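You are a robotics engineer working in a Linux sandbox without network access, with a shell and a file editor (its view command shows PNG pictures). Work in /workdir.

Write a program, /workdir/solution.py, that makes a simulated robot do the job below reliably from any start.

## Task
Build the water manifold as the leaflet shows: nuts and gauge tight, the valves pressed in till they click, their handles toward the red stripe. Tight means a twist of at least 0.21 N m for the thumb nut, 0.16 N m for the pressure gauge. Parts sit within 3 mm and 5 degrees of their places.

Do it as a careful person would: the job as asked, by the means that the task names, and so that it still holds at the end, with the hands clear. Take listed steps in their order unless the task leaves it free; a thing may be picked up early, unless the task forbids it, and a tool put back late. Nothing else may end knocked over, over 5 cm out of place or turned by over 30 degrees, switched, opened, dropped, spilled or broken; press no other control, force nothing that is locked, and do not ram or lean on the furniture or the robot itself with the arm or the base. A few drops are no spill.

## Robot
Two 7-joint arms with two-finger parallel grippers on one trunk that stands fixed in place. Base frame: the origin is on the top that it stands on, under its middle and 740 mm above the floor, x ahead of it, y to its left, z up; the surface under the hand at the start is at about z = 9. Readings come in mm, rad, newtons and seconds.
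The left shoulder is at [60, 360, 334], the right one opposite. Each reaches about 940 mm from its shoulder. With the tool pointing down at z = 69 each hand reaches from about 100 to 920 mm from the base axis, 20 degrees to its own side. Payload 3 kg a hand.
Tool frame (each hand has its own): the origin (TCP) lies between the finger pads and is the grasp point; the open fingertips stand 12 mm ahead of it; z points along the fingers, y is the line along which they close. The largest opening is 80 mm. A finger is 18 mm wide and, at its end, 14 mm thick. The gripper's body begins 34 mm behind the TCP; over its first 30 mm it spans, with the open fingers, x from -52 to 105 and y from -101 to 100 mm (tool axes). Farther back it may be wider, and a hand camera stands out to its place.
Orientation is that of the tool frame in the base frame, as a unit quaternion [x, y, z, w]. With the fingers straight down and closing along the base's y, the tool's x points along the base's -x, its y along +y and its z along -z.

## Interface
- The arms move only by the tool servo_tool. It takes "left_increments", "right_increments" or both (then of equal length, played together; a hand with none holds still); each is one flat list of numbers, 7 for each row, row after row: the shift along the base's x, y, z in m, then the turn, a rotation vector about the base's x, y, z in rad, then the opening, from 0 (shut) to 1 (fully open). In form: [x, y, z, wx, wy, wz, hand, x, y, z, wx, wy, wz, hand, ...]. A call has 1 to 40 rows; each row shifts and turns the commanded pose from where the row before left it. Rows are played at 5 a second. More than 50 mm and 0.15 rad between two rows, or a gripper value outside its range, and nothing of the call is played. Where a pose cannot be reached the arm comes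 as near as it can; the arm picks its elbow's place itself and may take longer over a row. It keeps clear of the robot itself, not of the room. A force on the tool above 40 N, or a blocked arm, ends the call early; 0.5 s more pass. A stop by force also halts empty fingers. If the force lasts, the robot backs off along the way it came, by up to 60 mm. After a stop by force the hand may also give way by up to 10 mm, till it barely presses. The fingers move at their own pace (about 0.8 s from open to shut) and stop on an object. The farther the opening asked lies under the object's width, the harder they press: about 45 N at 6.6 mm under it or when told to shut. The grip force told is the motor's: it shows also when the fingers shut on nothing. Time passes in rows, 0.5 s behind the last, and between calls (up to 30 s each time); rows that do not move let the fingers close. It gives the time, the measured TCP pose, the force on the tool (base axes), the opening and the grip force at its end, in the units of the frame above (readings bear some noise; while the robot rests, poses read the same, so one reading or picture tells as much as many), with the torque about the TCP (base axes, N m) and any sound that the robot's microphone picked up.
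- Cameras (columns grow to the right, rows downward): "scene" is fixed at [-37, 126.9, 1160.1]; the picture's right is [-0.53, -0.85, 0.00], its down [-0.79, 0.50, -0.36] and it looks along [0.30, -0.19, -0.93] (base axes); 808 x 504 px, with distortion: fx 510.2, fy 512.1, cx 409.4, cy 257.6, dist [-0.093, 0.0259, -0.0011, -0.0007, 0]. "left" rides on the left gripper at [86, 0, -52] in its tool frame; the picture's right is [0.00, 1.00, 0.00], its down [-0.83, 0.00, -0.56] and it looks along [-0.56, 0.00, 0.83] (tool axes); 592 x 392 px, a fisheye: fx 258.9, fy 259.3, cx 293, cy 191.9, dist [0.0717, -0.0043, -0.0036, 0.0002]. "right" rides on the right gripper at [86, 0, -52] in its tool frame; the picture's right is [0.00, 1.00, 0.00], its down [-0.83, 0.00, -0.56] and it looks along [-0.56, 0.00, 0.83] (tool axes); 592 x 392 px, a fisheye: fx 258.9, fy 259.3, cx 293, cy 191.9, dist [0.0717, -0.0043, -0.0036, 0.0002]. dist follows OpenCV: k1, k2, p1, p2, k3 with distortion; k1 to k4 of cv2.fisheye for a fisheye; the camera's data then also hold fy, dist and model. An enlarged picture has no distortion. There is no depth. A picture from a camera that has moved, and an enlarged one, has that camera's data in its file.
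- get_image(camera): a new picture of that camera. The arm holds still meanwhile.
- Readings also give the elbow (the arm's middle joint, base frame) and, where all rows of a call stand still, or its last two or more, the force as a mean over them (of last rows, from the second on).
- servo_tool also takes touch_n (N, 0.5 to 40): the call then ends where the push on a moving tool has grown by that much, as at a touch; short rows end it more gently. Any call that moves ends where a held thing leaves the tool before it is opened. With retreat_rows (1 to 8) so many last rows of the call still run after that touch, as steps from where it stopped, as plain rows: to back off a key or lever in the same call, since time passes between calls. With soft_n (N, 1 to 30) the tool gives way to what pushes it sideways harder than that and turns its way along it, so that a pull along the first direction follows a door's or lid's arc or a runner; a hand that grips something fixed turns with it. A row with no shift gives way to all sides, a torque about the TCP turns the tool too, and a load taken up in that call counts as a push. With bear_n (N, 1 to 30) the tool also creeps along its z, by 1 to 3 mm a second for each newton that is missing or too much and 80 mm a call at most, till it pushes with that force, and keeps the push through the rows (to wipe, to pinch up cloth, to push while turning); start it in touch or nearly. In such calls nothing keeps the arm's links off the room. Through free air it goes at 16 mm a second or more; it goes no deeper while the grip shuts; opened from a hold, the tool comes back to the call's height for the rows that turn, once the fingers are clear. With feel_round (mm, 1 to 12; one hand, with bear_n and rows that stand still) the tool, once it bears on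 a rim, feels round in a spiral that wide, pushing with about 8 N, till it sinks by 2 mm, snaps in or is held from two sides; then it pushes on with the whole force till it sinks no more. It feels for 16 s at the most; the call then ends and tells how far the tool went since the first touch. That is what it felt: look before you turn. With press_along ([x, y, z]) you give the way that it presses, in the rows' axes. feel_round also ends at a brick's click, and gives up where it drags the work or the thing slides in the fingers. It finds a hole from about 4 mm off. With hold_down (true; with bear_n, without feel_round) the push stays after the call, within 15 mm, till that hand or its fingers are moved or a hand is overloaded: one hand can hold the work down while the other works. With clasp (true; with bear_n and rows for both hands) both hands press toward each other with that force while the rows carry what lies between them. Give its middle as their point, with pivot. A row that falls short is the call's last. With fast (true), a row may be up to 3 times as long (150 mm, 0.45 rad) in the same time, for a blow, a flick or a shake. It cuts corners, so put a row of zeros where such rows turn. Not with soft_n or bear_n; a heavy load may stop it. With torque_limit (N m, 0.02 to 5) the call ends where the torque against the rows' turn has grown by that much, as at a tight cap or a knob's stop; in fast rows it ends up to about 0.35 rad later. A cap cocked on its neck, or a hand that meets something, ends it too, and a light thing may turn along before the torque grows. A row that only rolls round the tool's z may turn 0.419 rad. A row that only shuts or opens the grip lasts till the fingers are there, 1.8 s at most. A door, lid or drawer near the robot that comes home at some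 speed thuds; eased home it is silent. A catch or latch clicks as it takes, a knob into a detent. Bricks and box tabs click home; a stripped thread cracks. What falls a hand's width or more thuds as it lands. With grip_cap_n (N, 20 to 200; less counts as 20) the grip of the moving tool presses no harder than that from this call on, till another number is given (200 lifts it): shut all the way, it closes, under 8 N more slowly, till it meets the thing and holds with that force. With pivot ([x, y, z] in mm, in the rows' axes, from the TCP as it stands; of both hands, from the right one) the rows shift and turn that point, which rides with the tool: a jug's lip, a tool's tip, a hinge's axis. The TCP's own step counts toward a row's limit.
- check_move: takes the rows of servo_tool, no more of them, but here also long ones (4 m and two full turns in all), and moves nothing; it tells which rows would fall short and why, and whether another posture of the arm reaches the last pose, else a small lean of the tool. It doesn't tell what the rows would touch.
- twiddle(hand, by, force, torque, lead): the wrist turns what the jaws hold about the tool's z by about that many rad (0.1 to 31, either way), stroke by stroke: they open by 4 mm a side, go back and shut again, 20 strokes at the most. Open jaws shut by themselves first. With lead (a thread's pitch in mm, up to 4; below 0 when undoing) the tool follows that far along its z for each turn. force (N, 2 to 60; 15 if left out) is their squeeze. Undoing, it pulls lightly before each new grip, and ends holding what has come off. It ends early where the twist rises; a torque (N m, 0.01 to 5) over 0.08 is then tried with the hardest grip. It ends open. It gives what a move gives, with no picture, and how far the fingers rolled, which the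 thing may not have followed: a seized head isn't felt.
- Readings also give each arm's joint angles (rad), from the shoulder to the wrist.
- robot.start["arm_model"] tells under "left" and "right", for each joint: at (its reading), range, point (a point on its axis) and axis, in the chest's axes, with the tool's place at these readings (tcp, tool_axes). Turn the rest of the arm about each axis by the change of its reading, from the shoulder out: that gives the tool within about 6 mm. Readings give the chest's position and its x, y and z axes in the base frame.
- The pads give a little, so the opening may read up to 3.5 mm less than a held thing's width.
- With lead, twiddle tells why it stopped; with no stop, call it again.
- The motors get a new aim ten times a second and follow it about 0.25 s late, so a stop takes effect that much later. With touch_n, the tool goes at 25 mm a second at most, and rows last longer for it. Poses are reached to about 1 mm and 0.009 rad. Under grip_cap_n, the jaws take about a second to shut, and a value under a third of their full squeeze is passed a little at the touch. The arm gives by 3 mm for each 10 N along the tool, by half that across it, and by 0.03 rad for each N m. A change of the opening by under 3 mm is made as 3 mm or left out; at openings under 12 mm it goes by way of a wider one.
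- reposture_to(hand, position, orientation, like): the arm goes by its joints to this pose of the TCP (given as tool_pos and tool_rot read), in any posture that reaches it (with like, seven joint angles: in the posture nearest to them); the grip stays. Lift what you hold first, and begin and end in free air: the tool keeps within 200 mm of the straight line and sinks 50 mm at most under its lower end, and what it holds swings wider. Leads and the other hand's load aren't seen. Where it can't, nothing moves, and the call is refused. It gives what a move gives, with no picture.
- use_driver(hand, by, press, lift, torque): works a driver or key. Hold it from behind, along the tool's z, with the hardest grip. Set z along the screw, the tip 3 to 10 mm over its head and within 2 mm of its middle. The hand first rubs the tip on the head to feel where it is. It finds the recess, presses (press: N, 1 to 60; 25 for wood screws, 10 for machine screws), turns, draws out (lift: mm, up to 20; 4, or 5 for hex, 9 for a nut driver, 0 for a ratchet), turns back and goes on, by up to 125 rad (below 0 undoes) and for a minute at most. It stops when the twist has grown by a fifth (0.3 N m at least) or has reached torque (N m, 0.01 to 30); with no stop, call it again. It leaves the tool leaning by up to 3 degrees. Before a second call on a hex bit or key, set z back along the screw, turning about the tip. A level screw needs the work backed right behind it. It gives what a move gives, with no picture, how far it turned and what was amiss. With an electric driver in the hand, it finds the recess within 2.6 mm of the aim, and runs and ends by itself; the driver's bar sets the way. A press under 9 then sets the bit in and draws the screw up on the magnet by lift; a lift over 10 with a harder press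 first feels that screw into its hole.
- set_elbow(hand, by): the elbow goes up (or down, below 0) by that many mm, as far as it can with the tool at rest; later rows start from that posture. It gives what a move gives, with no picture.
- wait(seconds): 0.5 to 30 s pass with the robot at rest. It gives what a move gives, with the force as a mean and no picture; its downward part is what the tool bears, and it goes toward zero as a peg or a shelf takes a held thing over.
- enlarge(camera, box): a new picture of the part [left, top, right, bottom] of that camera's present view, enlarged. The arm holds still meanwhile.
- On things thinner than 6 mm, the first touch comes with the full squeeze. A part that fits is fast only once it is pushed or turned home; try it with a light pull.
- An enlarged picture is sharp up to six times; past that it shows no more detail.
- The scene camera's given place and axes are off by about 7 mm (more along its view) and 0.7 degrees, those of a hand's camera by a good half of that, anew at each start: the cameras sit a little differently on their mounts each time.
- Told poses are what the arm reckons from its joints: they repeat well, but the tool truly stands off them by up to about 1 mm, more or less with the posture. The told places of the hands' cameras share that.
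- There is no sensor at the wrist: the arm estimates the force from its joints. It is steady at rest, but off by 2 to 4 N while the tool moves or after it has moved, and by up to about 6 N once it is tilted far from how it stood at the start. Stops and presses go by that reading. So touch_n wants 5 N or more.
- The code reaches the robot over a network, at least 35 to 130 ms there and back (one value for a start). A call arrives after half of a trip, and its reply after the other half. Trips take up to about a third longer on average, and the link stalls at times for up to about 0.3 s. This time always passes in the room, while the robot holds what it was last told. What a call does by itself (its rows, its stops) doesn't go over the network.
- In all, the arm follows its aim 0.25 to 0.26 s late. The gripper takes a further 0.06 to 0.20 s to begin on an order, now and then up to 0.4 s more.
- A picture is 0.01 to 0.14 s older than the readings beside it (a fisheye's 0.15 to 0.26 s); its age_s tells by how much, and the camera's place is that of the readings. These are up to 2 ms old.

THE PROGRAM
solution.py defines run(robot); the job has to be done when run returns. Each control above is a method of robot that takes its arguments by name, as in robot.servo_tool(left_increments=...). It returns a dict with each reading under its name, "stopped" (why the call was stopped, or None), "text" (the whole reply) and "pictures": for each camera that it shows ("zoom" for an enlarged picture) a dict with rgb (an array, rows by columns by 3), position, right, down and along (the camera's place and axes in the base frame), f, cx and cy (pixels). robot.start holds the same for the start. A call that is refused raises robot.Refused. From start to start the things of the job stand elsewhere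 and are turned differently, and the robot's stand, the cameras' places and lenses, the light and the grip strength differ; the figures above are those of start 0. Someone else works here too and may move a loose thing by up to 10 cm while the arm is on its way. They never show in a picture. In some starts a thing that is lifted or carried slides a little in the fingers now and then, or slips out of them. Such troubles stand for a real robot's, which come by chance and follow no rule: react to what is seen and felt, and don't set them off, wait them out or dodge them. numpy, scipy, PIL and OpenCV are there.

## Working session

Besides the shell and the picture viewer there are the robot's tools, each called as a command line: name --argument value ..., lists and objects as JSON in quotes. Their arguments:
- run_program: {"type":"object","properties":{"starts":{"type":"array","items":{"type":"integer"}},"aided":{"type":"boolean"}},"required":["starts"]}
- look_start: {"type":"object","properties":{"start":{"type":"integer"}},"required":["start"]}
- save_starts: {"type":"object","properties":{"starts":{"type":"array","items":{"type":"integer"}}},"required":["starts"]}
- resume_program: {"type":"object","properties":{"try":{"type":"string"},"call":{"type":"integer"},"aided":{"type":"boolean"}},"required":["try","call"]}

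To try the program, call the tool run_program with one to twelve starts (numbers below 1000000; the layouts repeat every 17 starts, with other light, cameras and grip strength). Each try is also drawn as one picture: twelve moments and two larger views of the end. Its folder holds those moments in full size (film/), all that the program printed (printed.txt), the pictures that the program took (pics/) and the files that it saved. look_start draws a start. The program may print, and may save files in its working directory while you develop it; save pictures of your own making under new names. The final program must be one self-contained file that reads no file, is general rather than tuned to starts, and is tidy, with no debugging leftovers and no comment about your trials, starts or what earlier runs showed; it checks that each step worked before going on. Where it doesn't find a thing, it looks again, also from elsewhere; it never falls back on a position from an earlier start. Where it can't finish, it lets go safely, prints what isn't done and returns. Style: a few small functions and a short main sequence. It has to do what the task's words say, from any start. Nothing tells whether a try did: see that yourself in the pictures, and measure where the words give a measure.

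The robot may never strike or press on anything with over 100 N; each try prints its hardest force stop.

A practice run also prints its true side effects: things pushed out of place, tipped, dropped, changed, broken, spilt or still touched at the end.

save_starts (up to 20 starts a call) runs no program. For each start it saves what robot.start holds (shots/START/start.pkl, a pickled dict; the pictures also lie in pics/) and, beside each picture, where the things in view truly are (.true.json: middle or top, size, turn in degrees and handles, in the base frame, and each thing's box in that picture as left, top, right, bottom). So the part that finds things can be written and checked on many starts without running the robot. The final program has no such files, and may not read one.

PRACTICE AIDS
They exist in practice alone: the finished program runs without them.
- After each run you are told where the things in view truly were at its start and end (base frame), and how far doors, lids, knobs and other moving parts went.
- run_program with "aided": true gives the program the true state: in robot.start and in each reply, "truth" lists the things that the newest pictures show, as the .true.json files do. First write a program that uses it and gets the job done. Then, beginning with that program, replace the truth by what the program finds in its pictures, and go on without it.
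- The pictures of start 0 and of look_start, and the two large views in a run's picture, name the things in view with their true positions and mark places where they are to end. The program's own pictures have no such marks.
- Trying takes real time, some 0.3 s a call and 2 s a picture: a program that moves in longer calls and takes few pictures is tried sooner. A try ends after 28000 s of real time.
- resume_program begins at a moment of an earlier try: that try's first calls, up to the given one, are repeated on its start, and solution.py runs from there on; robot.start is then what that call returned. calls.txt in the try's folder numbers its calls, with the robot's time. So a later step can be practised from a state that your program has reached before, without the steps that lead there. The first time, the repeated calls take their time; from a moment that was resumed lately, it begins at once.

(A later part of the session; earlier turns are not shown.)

View /workdir/runs/002_start0/pics/001_zoom.png

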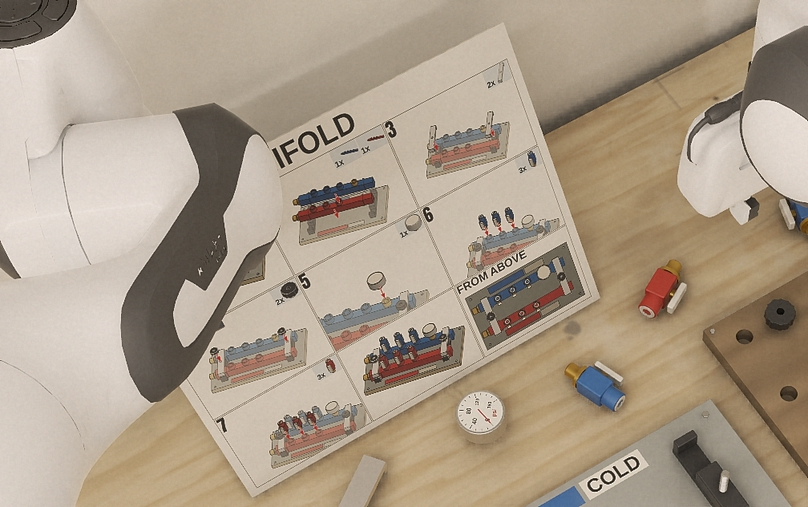

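View /workdir/runs/002_start0/pics/004_zoom.png

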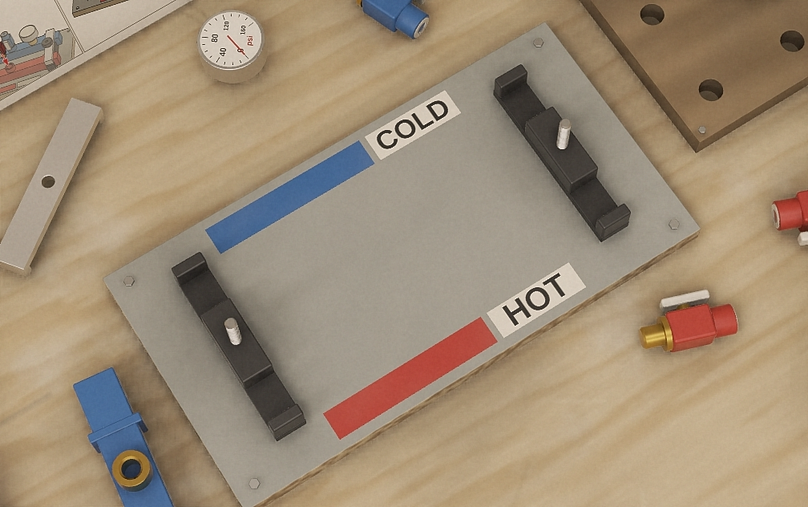

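View /workdir/runs/002_start0/film.png

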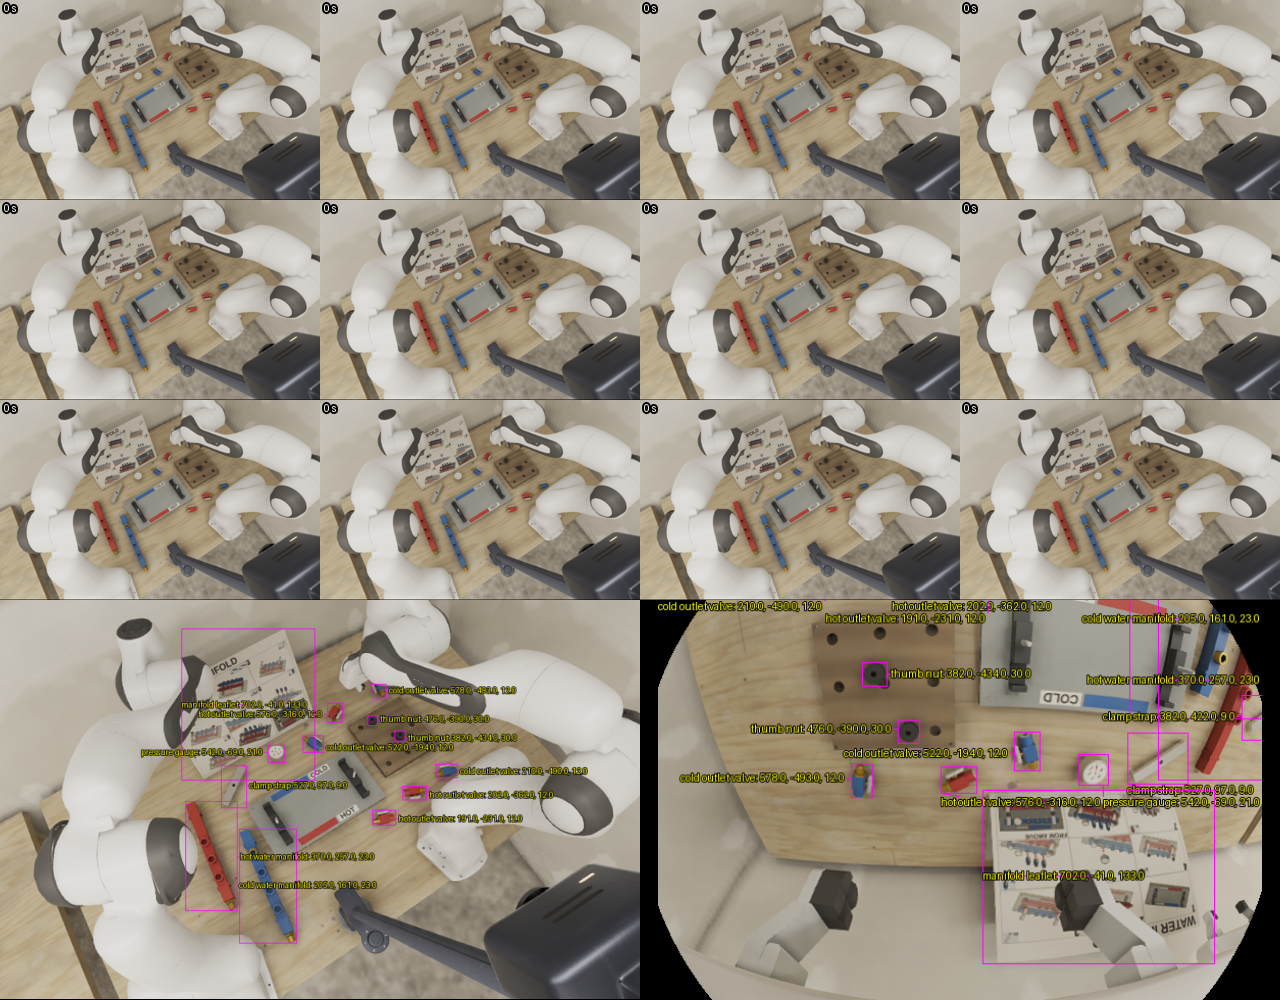

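```bash
cd /workdir; ls shots/1/pics; cat > mont.py <<'EOF'
import cv2, numpy as np, sys
def mont(files, cols, out, scale=1.0):
    ims=[cv2.imread(f) if isinstance(f,str) else f for f in files]
    h=max(i.shape[0] for i in ims); w=max(i.shape[1] for i in ims)
    rows=(len(ims)+cols-1)//cols
    M=np.zeros((rows*h,cols*w,3),np.uint8)
    for k,i in enumerate(ims):
        M[(k//cols)*h:(k//cols)*h+i.shape[0],(k%cols)*w:(k%cols)*w+i.shape[1]]=i
    if scale!=1: M=cv2.resize(M,None,fx=scale,fy=scale,interpolation=cv2.INTER_AREA if scale<1 else cv2.INTER_CUBIC)
    cv2.imwrite(out,M)
if __name__=='__main__':
    mont(sys.argv[4:],int(sys.argv[2]),sys.argv[1],float(sys.argv[3]))
EOF
python3 mont.py pics/m1.png 2 1 shots/{1,2,3,4,5,6}/pics/000_scene.png
python3 mont.py pics/m2.png 2 1 shots/{7,8,9,10,11,12}/pics/000_scene.png
python3 mont.py pics/m3.png 2 1 shots/{13,14,15,16,0}/pics/000_scene.png
python3 - <<'EOF'
import json,pickle
for s in range(17):
    d=pickle.load(open(f'shots/{s}/start.pkl','rb'))
    t=json.load(open(f'shots/{s}/pics/000_scene.true.json'))['things']
    print(s, d['left_tool_pos'], d['right_tool_pos'], d['pictures']['scene']['position'], d['chest position'])
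    for x in t: print('   ',x['name'],x['centre'],x['size'],x['yaw'],x['tilt'])
EOF
```

```text
000_left.json
000_left.png
000_left.true.json
000_right.json
000_right.png
000_right.true.json
000_scene.json
000_scene.png
000_scene.true.json
0 [641.6, 121.4, 301.5] [412.0, -313.5, 375.2] [ -37.   126.9 1160.1] [-0.1, -0.1, 334.0]
    hot water manifold [370.0, 257.0, 23.0] [346.0, 38.0, 46.0] -6.0 0
    cold water manifold [205.0, 161.0, 23.0] [346.0, 38.0, 46.0] -7.0 0
    clamp strap [382.0, 422.0, 9.0] [24.0, 136.0, 17.0] -145.0 0
    clamp strap [527.0, 97.0, 9.0] [24.0, 136.0, 17.0] 37.0 0
    hot outlet valve [202.0, -362.0, 12.0] [25.0, 37.0, 67.0] 67.0 91
    hot outlet valve [191.0, -231.0, 12.0] [25.0, 37.0, 67.0] -109.0 91
    hot outlet valve [576.0, -316.0, 12.0] [25.0, 37.0, 67.0] 119.0 91
    cold outlet valve [210.0, -490.0, 12.0] [25.0, 37.0, 67.0] -107.0 91
    cold outlet valve [522.0, -194.0, 12.0] [25.0, 37.0, 67.0] -159.0 91
    cold outlet valve [578.0, -493.0, 12.0] [25.0, 37.0, 67.0] -16.0 91
    thumb nut [476.0, -390.0, 30.0] [32.0, 32.0, 19.0] -97.0 0
    thumb nut [382.0, -434.0, 30.0] [32.0, 32.0, 19.0] -70.0 0
    pressure gauge [542.0, -69.0, 21.0] [50.0, 50.0, 42.0] -37.0 0
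    manifold leaflet [702.0, -41.0, 133.0] [420.0, 193.0, 265.0] -89.0 0
1 [433.1, 513.5, 341.1] [478.0, 82.0, 375.6] [-324.6 1398.8  677.8] [0.2, -0.1, 333.9]
    hot water manifold [360.0, 647.0, 23.0] [346.0, 38.0, 46.0] 0.0 0
    cold water manifold [318.0, 548.0, 23.0] [346.0, 38.0, 46.0] 14.0 0
    clamp strap [190.0, 751.0, 9.0] [24.0, 136.0, 17.0] 112.0 0
    clamp strap [545.0, 765.0, 9.0] [24.0, 136.0, 17.0] 158.0 0
    hot outlet valve [516.0, 363.0, 12.0] [25.0, 37.0, 67.0] 178.0 91
    hot outlet valve [621.0, -57.0, 12.0] [25.0, 37.0, 67.0] 73.0 91
    hot outlet valve [426.0, -238.0, 12.0] [25.0, 37.0, 67.0] 82.0 91
    cold outlet valve [103.0, -45.0, 12.0] [25.0, 37.0, 67.0] -164.0 91
    cold outlet valve [354.0, 100.0, 34.0] [25.0, 37.0, 67.0] -97.0 0
    cold outlet valve [501.0, 198.0, 12.0] [25.0, 37.0, 67.0] 133.0 91
    thumb nut [374.0, 2.0, 30.0] [32.0, 32.0, 19.0] -113.0 0
    thumb nut [421.0, -68.0, 30.0] [32.0, 32.0, 19.0] -121.0 0
    pressure gauge [555.0, -107.0, 21.0] [50.0, 50.0, 42.0] 1.0 0
    manifold leaflet [703.0, 399.0, 133.0] [420.0, 193.0, 265.0] -90.0 0
2 [586.6, 114.0, 319.3] [694.6, -359.8, 319.2] [   4.6   16.7 1189.9] [-0.0, 0.1, 334.1]
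    hot water manifold [295.0, 292.0, 23.0] [346.0, 38.0, 46.0] -179.0 0
    cold water manifold [308.0, 216.0, 23.0] [346.0, 38.0, 46.0] -1.0 0
    clamp strap [332.0, 498.0, 9.0] [24.0, 136.0, 17.0] 84.0 0
    clamp strap [585.0, 356.0, 9.0] [24.0, 136.0, 17.0] -110.0 0
    hot outlet valve [501.0, -257.0, 12.0] [25.0, 37.0, 67.0] -30.0 91
    hot outlet valve [459.0, -166.0, 18.0] [25.0, 37.0, 67.0] -101.0 91
    hot outlet valve [506.0, -401.0, 12.0] [25.0, 37.0, 67.0] -104.0 91
    cold outlet valve [518.0, -563.0, 12.0] [25.0, 37.0, 67.0] -132.0 91
    cold outlet valve [405.0, -543.0, 12.0] [25.0, 37.0, 67.0] -57.0 91
    cold outlet valve [521.0, -328.0, 12.0] [25.0, 37.0, 67.0] -26.0 91
    thumb nut [397.0, -331.0, 30.0] [32.0, 32.0, 19.0] -98.0 0
    thumb nut [403.0, -397.0, 30.0] [32.0, 32.0, 19.0] -78.0 0
    pressure gauge [224.0, -322.0, 21.0] [50.0, 50.0, 42.0] -35.0 0
    manifold leaflet [658.0, -52.0, 133.0] [420.0, 193.0, 265.0] -88.0 0
3 [434.0, 353.9, 347.6] [574.3, -45.5, 355.9] [  71.3 1024.6  482.9] [0.2, 0.2, 334.0]
    hot water manifold [417.0, 398.0, 23.0] [346.0, 38.0, 46.0] -165.0 0
    cold water manifold [323.0, 279.0, 23.0] [346.0, 38.0, 46.0] 177.0 0
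    clamp strap [255.0, 550.0, 9.0] [24.0, 136.0, 17.0] 170.0 0
    clamp strap [477.0, 553.0, 9.0] [24.0, 136.0, 17.0] 118.0 0
    hot outlet valve [491.0, -141.0, 12.0] [25.0, 37.0, 67.0] 100.0 91
    hot outlet valve [505.0, -382.0, 12.0] [25.0, 37.0, 67.0] -90.0 91
    hot outlet valve [578.0, -222.0, 12.0] [25.0, 37.0, 67.0] 135.0 91
    cold outlet valve [219.0, -421.0, 12.0] [25.0, 37.0, 67.0] 30.0 91
    cold outlet valve [133.0, -140.0, 12.0] [25.0, 37.0, 67.0] -13.0 91
    cold outlet valve [357.0, -145.0, 34.0] [25.0, 37.0, 67.0] -127.0 0
    thumb nut [412.0, -245.0, 30.0] [32.0, 32.0, 19.0] -91.0 0
    thumb nut [425.0, -297.0, 30.0] [32.0, 32.0, 19.0] -80.0 0
    pressure gauge [474.0, 3.0, 21.0] [50.0, 50.0, 42.0] -158.0 0
    manifold leaflet [656.0, 58.0, 133.0] [420.0, 193.0, 265.0] -90.0 0
4 [603.4, 291.3, 293.2] [515.4, -153.5, 309.7] [-57.9 896.7 363.6] [-0.0, 0.1, 334.0]
    hot water manifold [451.0, 374.0, 23.0] [346.0, 38.0, 46.0] -2.0 0
    cold water manifold [336.0, 260.0, 23.0] [346.0, 38.0, 46.0] 0.0 0
    clamp strap [306.0, 496.0, 9.0] [24.0, 136.0, 17.0] 101.0 0
    clamp strap [616.0, 435.0, 9.0] [24.0, 136.0, 17.0] 87.0 0
    hot outlet valve [526.0, -131.0, 12.0] [25.0, 37.0, 67.0] 173.0 91
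    hot outlet valve [524.0, -479.0, 12.0] [25.0, 37.0, 67.0] -176.0 91
    hot outlet valve [568.0, -258.0, 12.0] [25.0, 37.0, 67.0] -172.0 91
    cold outlet valve [223.0, -422.0, 12.0] [25.0, 37.0, 67.0] 176.0 91
    cold outlet valve [589.0, -358.0, 12.0] [25.0, 37.0, 67.0] -57.0 91
    cold outlet valve [513.0, 57.0, 12.0] [25.0, 37.0, 67.0] -95.0 91
    thumb nut [435.0, -294.0, 30.0] [32.0, 32.0, 19.0] -128.0 0
    thumb nut [448.0, -376.0, 30.0] [32.0, 32.0, 19.0] -99.0 0
    pressure gauge [389.0, -500.0, 21.0] [50.0, 50.0, 42.0] -175.0 0
    manifold leaflet [697.0, 18.0, 133.0] [420.0, 193.0, 265.0] -88.0 0
5 [567.8, 129.3, 323.6] [469.5, -391.7, 321.8] [ 117.2 -120.5 1227.2] [-0.1, 0.1, 334.1]
    hot water manifold [539.0, 334.0, 23.0] [346.0, 38.0, 46.0] -13.0 0
    cold water manifold [287.0, 56.0, 23.0] [346.0, 38.0, 46.0] 0.0 0
    clamp strap [300.0, 197.0, 9.0] [24.0, 136.0, 17.0] -50.0 0
    clamp strap [518.0, -36.0, 9.0] [24.0, 136.0, 17.0] -128.0 0
    hot outlet valve [519.0, -680.0, 12.0] [25.0, 37.0, 67.0] -9.0 91
    hot outlet valve [487.0, -312.0, 12.0] [25.0, 37.0, 67.0] 41.0 91
    hot outlet valve [551.0, -393.0, 12.0] [25.0, 37.0, 67.0] -105.0 91
    cold outlet valve [305.0, -717.0, 12.0] [25.0, 37.0, 67.0] 156.0 91
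    cold outlet valve [202.0, -428.0, 12.0] [25.0, 37.0, 67.0] 42.0 91
    cold outlet valve [207.0, -247.0, 12.0] [25.0, 37.0, 67.0] -107.0 91
    thumb nut [462.0, -456.0, 30.0] [32.0, 32.0, 19.0] -74.0 0
    thumb nut [468.0, -550.0, 30.0] [32.0, 32.0, 19.0] -63.0 0
    pressure gauge [521.0, -166.0, 21.0] [50.0, 50.0, 42.0] 131.0 0
    manifold leaflet [698.0, -263.0, 133.0] [420.0, 193.0, 265.0] -92.0 0
6 [552.0, 387.5, 294.0] [551.7, -95.8, 307.2] [  40.  1094.2  463.5] [0.1, 0.0, 334.0]
    hot water manifold [424.0, 422.0, 23.0] [346.0, 38.0, 46.0] 3.0 0
    cold water manifold [394.0, 351.0, 23.0] [346.0, 38.0, 46.0] 3.0 0
    clamp strap [328.0, 628.0, 9.0] [24.0, 136.0, 17.0] 142.0 0
    clamp strap [685.0, 505.0, 9.0] [24.0, 136.0, 17.0] 74.0 0
    hot outlet valve [469.0, -38.0, 12.0] [25.0, 37.0, 67.0] -106.0 91
    hot outlet valve [605.0, -248.0, 12.0] [25.0, 37.0, 67.0] -144.0 91
    hot outlet valve [225.0, -233.0, 12.0] [25.0, 37.0, 67.0] 64.0 91
    cold outlet valve [197.0, 101.0, 12.0] [25.0, 37.0, 67.0] 61.0 91
    cold outlet valve [549.0, -24.0, 12.0] [25.0, 37.0, 67.0] -52.0 91
    cold outlet valve [537.0, 111.0, 12.0] [25.0, 37.0, 67.0] -63.0 91
    thumb nut [462.0, -215.0, 30.0] [32.0, 32.0, 19.0] -106.0 0
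    thumb nut [464.0, -294.0, 30.0] [32.0, 32.0, 19.0] -103.0 0
    pressure gauge [517.0, -371.0, 21.0] [50.0, 50.0, 42.0] 69.0 0
    manifold leaflet [708.0, 105.0, 133.0] [420.0, 193.0, 265.0] -90.0 0
7 [493.6, 362.0, 356.4] [588.5, -105.1, 311.6] [-807.2 2547.2 1003.6] [0.0, -0.0, 334.0]
    hot water manifold [382.0, 345.0, 23.0] [346.0, 38.0, 46.0] 0.0 0
    cold water manifold [409.0, 262.0, 23.0] [346.0, 38.0, 46.0] -4.0 0
    clamp strap [126.0, 499.0, 9.0] [24.0, 136.0, 17.0] 89.0 0
    clamp strap [422.0, 490.0, 9.0] [24.0, 136.0, 17.0] 153.0 0
    hot outlet valve [674.0, -268.0, 12.0] [25.0, 37.0, 67.0] 52.0 91
    hot outlet valve [512.0, -58.0, 12.0] [25.0, 37.0, 67.0] -122.0 91
    hot outlet valve [108.0, -65.0, 12.0] [25.0, 37.0, 67.0] -52.0 91
    cold outlet valve [223.0, -291.0, 12.0] [25.0, 37.0, 67.0] -170.0 91
    cold outlet valve [346.0, -527.0, 12.0] [25.0, 37.0, 67.0] 83.0 91
    cold outlet valve [535.0, -182.0, 12.0] [25.0, 37.0, 67.0] -18.0 91
    thumb nut [408.0, -380.0, 30.0] [32.0, 32.0, 19.0] -120.0 0
    thumb nut [473.0, -334.0, 30.0] [32.0, 32.0, 19.0] -84.0 0
    pressure gauge [225.0, -52.0, 21.0] [50.0, 50.0, 42.0] -162.0 0
    manifold leaflet [713.0, 10.0, 133.0] [420.0, 193.0, 265.0] -91.0 0
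8 [501.3, 181.3, 324.7] [628.9, -300.2, 372.0] [ -61.4   35.2 1148.3] [0.1, -0.0, 333.9]
    hot water manifold [553.0, 267.0, 23.0] [346.0, 38.0, 46.0] -8.0 0
    cold water manifold [383.0, 165.0, 23.0] [346.0, 38.0, 46.0] 3.0 0
    clamp strap [211.0, 329.0, 9.0] [24.0, 136.0, 17.0] -56.0 0
    clamp strap [466.0, 397.0, 9.0] [24.0, 136.0, 17.0] 100.0 0
    hot outlet valve [503.0, -253.0, 12.0] [25.0, 37.0, 67.0] -13.0 91
    hot outlet valve [234.0, -316.0, 12.0] [25.0, 37.0, 67.0] 52.0 91
    cold outlet valve [235.0, -608.0, 12.0] [25.0, 37.0, 67.0] 156.0 91
    cold outlet valve [618.0, -502.0, 12.0] [25.0, 37.0, 67.0] 67.0 91
    cold outlet valve [119.0, -174.0, 12.0] [25.0, 37.0, 67.0] -87.0 91
    thumb nut [404.0, -422.0, 30.0] [32.0, 32.0, 19.0] -100.0 0
    thumb nut [469.0, -403.0, 30.0] [32.0, 32.0, 19.0] -109.0 0
    pressure gauge [157.0, -132.0, 21.0] [50.0, 50.0, 42.0] -34.0 180
    manifold leaflet [661.0, -108.0, 133.0] [420.0, 193.0, 265.0] -79.0 0
9 [302.9, 441.0, 337.7] [590.8, 109.4, 313.9] [ -82.   309.1 1212.7] [-0.1, 0.0, 334.2]
    hot water manifold [245.0, 680.0, 23.0] [346.0, 38.0, 46.0] -6.0 0
    cold water manifold [366.0, 575.0, 23.0] [346.0, 38.0, 46.0] -3.0 0
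    clamp strap [513.0, 759.0, 9.0] [24.0, 136.0, 17.0] -23.0 0
    clamp strap [488.0, 343.0, 9.0] [24.0, 136.0, 17.0] -168.0 0
    hot outlet valve [583.0, -71.0, 12.0] [25.0, 37.0, 67.0] -4.0 91
    hot outlet valve [517.0, 173.0, 12.0] [25.0, 37.0, 67.0] 166.0 91
    hot outlet valve [163.0, -107.0, 12.0] [25.0, 37.0, 67.0] 98.0 91
    cold outlet valve [114.0, 39.0, 12.0] [25.0, 37.0, 67.0] -84.0 91
    cold outlet valve [527.0, -198.0, 12.0] [25.0, 37.0, 67.0] -63.0 91
    cold outlet valve [185.0, -9.0, 12.0] [25.0, 37.0, 67.0] 71.0 91
    thumb nut [469.0, 9.0, 30.0] [32.0, 32.0, 19.0] -91.0 0
    thumb nut [382.0, -93.0, 30.0] [32.0, 32.0, 19.0] -110.0 0
    pressure gauge [229.0, 92.0, 21.0] [50.0, 50.0, 42.0] 45.0 0
    manifold leaflet [689.0, 304.0, 133.0] [420.0, 193.0, 265.0] -88.0 0
10 [506.9, 443.9, 273.2] [517.9, 2.5, 369.7] [ 192.1 1270.8  405.6] [-0.1, 0.1, 333.9]
    hot water manifold [439.0, 570.0, 23.0] [346.0, 38.0, 46.0] 2.0 0
    cold water manifold [377.0, 449.0, 23.0] [346.0, 38.0, 46.0] -14.0 0
    clamp strap [478.0, 692.0, 9.0] [24.0, 136.0, 17.0] 112.0 0
    clamp strap [132.0, 692.0, 9.0] [24.0, 136.0, 17.0] 84.0 0
    hot outlet valve [163.0, 37.0, 12.0] [25.0, 37.0, 67.0] -37.0 91
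    hot outlet valve [158.0, -88.0, 12.0] [25.0, 37.0, 67.0] 49.0 91
    hot outlet valve [208.0, -274.0, 12.0] [25.0, 37.0, 67.0] -72.0 91
    cold outlet valve [512.0, 37.0, 12.0] [25.0, 37.0, 67.0] 49.0 91
    cold outlet valve [651.0, -123.0, 12.0] [25.0, 37.0, 67.0] -66.0 91
    cold outlet valve [251.0, -91.0, 12.0] [25.0, 37.0, 67.0] 61.0 91
    thumb nut [462.0, -149.0, 30.0] [32.0, 32.0, 19.0] -89.0 0
    thumb nut [413.0, -196.0, 30.0] [32.0, 32.0, 19.0] -84.0 0
    pressure gauge [525.0, -263.0, 21.0] [50.0, 50.0, 42.0] 18.0 0
    manifold leaflet [682.0, 236.0, 133.0] [420.0, 193.0, 265.0] -94.0 0
11 [295.6, 436.3, 363.3] [557.1, 86.8, 336.9] [  95.6 1377.6  475.7] [0.1, -0.1, 333.8]
    hot water manifold [203.0, 579.0, 23.0] [346.0, 38.0, 46.0] 12.0 0
    cold water manifold [530.0, 563.0, 23.0] [346.0, 38.0, 46.0] -90.0 0
    clamp strap [175.0, 693.0, 9.0] [24.0, 136.0, 17.0] -100.0 0
    clamp strap [388.0, 867.0, 9.0] [24.0, 136.0, 17.0] 2.0 0
    hot outlet valve [286.0, -195.0, 12.0] [25.0, 37.0, 67.0] 13.0 91
    hot outlet valve [412.0, 91.0, 28.0] [25.0, 37.0, 67.0] -90.0 47
    hot outlet valve [169.0, 71.0, 12.0] [25.0, 37.0, 67.0] 73.0 91
    cold outlet valve [402.0, -210.0, 12.0] [25.0, 37.0, 67.0] -24.0 91
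    cold outlet valve [489.0, -165.0, 12.0] [25.0, 37.0, 67.0] 155.0 91
    cold outlet valve [277.0, 97.0, 12.0] [25.0, 37.0, 67.0] 7.0 91
    thumb nut [466.0, 11.0, 30.0] [32.0, 32.0, 19.0] -72.0 0
    thumb nut [486.0, -64.0, 30.0] [32.0, 32.0, 19.0] -72.0 0
    pressure gauge [572.0, -105.0, 21.0] [50.0, 50.0, 42.0] -157.0 0
    manifold leaflet [671.0, 323.0, 133.0] [420.0, 193.0, 265.0] -91.0 0
12 [374.5, 491.6, 271.9] [626.9, 79.5, 287.0] [-324.7 1478.   772.1] [-0.1, 0.1, 334.0]
    hot water manifold [491.0, 660.0, 23.0] [346.0, 38.0, 46.0] 6.0 0
    cold water manifold [269.0, 542.0, 23.0] [346.0, 38.0, 46.0] 16.0 0
    clamp strap [284.0, 852.0, 9.0] [24.0, 136.0, 17.0] 111.0 0
    clamp strap [497.0, 772.0, 9.0] [24.0, 136.0, 17.0] -68.0 0
    hot outlet valve [554.0, 186.0, 12.0] [25.0, 37.0, 67.0] 171.0 91
    hot outlet valve [598.0, -114.0, 12.0] [25.0, 37.0, 67.0] 156.0 91
    hot outlet valve [573.0, -12.0, 12.0] [25.0, 37.0, 67.0] -143.0 91
    cold outlet valve [102.0, 79.0, 12.0] [25.0, 37.0, 67.0] -168.0 91
    cold outlet valve [345.0, 95.0, 34.0] [25.0, 37.0, 67.0] 43.0 0
    thumb nut [473.0, 10.0, 30.0] [32.0, 32.0, 19.0] -56.0 0
    thumb nut [463.0, -95.0, 30.0] [32.0, 32.0, 19.0] -99.0 0
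    pressure gauge [260.0, 37.0, 21.0] [50.0, 50.0, 42.0] 57.0 180
    manifold leaflet [694.0, 287.0, 133.0] [420.0, 193.0, 265.0] -89.0 0
13 [356.7, 435.7, 274.8] [588.9, 39.9, 362.7] [  60.6  -41.1 1149.5] [0.1, 0.0, 334.0]
    hot water manifold [312.0, 451.0, 23.0] [346.0, 38.0, 46.0] 2.0 0
    cold water manifold [423.0, 373.0, 23.0] [346.0, 38.0, 46.0] -3.0 0
    clamp strap [309.0, 565.0, 9.0] [24.0, 136.0, 17.0] 175.0 0
    clamp strap [555.0, 570.0, 9.0] [24.0, 136.0, 17.0] 159.0 0
    hot outlet valve [486.0, -16.0, 12.0] [25.0, 37.0, 67.0] -90.0 91
    hot outlet valve [153.0, 176.0, 12.0] [25.0, 37.0, 67.0] -128.0 91
    hot outlet valve [122.0, -14.0, 12.0] [25.0, 37.0, 67.0] -11.0 91
    cold outlet valve [103.0, -136.0, 12.0] [25.0, 37.0, 67.0] -48.0 91
    cold outlet valve [174.0, -241.0, 12.0] [25.0, 37.0, 67.0] -95.0 91
    cold outlet valve [251.0, -102.0, 32.0] [25.0, 37.0, 67.0] -5.0 17
    thumb nut [424.0, -244.0, 30.0] [32.0, 32.0, 19.0] -100.0 0
    thumb nut [328.0, -243.0, 30.0] [32.0, 32.0, 19.0] -70.0 0
    pressure gauge [416.0, 104.0, 21.0] [50.0, 50.0, 42.0] -152.0 0
    manifold leaflet [635.0, 57.0, 133.0] [420.0, 193.0, 265.0] -90.0 0
14 [495.7, 137.1, 362.5] [492.9, -295.4, 330.7] [   7.3  -24.2 1159.9] [0.1, -0.1, 334.1]
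    hot water manifold [518.0, 50.0, 23.0] [346.0, 38.0, 46.0] -84.0 0
    cold water manifold [231.0, 171.0, 23.0] [346.0, 38.0, 46.0] 3.0 0
    clamp strap [515.0, 279.0, 9.0] [24.0, 136.0, 17.0] 89.0 0
    clamp strap [327.0, 380.0, 9.0] [24.0, 136.0, 17.0] -139.0 0
    hot outlet valve [418.0, -585.0, 12.0] [25.0, 37.0, 67.0] -35.0 91
    hot outlet valve [220.0, -521.0, 12.0] [25.0, 37.0, 67.0] 41.0 91
    hot outlet valve [546.0, -201.0, 12.0] [25.0, 37.0, 67.0] 95.0 91
    cold outlet valve [656.0, -515.0, 12.0] [25.0, 37.0, 67.0] 39.0 91
    cold outlet valve [597.0, -350.0, 12.0] [25.0, 37.0, 67.0] -98.0 91
    cold outlet valve [468.0, -216.0, 12.0] [25.0, 37.0, 67.0] 108.0 91
    thumb nut [403.0, -369.0, 30.0] [32.0, 32.0, 19.0] -73.0 0
    thumb nut [470.0, -418.0, 30.0] [32.0, 32.0, 19.0] -75.0 0
    pressure gauge [256.0, -362.0, 21.0] [50.0, 50.0, 42.0] -81.0 180
    manifold leaflet [701.0, -68.0, 133.0] [420.0, 193.0, 265.0] -86.0 0
15 [518.8, -3.1, 295.5] [439.4, -467.4, 351.3] [162.9 893.6 490. ] [-0.1, -0.1, 334.0]
    hot water manifold [307.0, 276.0, 23.0] [346.0, 38.0, 46.0] 9.0 0
    cold water manifold [341.0, 161.0, 23.0] [346.0, 38.0, 46.0] -1.0 0
    clamp strap [390.0, 413.0, 9.0] [24.0, 136.0, 17.0] -134.0 0
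    clamp strap [633.0, 314.0, 9.0] [24.0, 136.0, 17.0] 15.0 0
    hot outlet valve [508.0, -149.0, 12.0] [25.0, 37.0, 67.0] -63.0 91
    hot outlet valve [442.0, -291.0, 34.0] [25.0, 37.0, 67.0] 111.0 0
    hot outlet valve [472.0, -635.0, 12.0] [25.0, 37.0, 67.0] 50.0 91
    cold outlet valve [583.0, -383.0, 12.0] [25.0, 37.0, 67.0] 40.0 91
    cold outlet valve [167.0, -574.0, 12.0] [25.0, 37.0, 67.0] 147.0 91
    cold outlet valve [351.0, -595.0, 12.0] [25.0, 37.0, 67.0] -30.0 91
    thumb nut [455.0, -437.0, 30.0] [32.0, 32.0, 19.0] -100.0 0
    thumb nut [373.0, -491.0, 30.0] [32.0, 32.0, 19.0] -82.0 0
    pressure gauge [340.0, -296.0, 21.0] [50.0, 50.0, 42.0] -54.0 0
    manifold leaflet [687.0, -71.0, 133.0] [420.0, 193.0, 265.0] -94.0 0
16 [459.0, 490.8, 300.0] [516.5, 71.8, 286.8] [ -49.1 1589.5  438.7] [0.1, -0.1, 334.1]
    hot water manifold [446.0, 551.0, 23.0] [346.0, 38.0, 46.0] 5.0 0
    cold water manifold [323.0, 462.0, 23.0] [346.0, 38.0, 46.0] -177.0 0
    clamp strap [351.0, 761.0, 9.0] [24.0, 136.0, 17.0] -3.0 0
    clamp strap [633.0, 669.0, 9.0] [24.0, 136.0, 17.0] -134.0 0
    hot outlet valve [163.0, 72.0, 12.0] [25.0, 37.0, 67.0] -54.0 91
    hot outlet valve [159.0, -41.0, 12.0] [25.0, 37.0, 67.0] -87.0 91
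    cold outlet valve [253.0, -279.0, 12.0] [25.0, 37.0, 67.0] -133.0 91
    cold outlet valve [485.0, 32.0, 12.0] [25.0, 37.0, 67.0] 23.0 91
    cold outlet valve [359.0, -319.0, 12.0] [25.0, 37.0, 67.0] 167.0 91
    thumb nut [407.0, -70.0, 30.0] [32.0, 32.0, 19.0] -78.0 0
    thumb nut [398.0, -169.0, 30.0] [32.0, 32.0, 19.0] -96.0 0
    pressure gauge [528.0, 165.0, 21.0] [50.0, 50.0, 42.0] 67.0 180
    manifold leaflet [662.0, 190.0, 133.0] [420.0, 193.0, 265.0] -96.0 0
```

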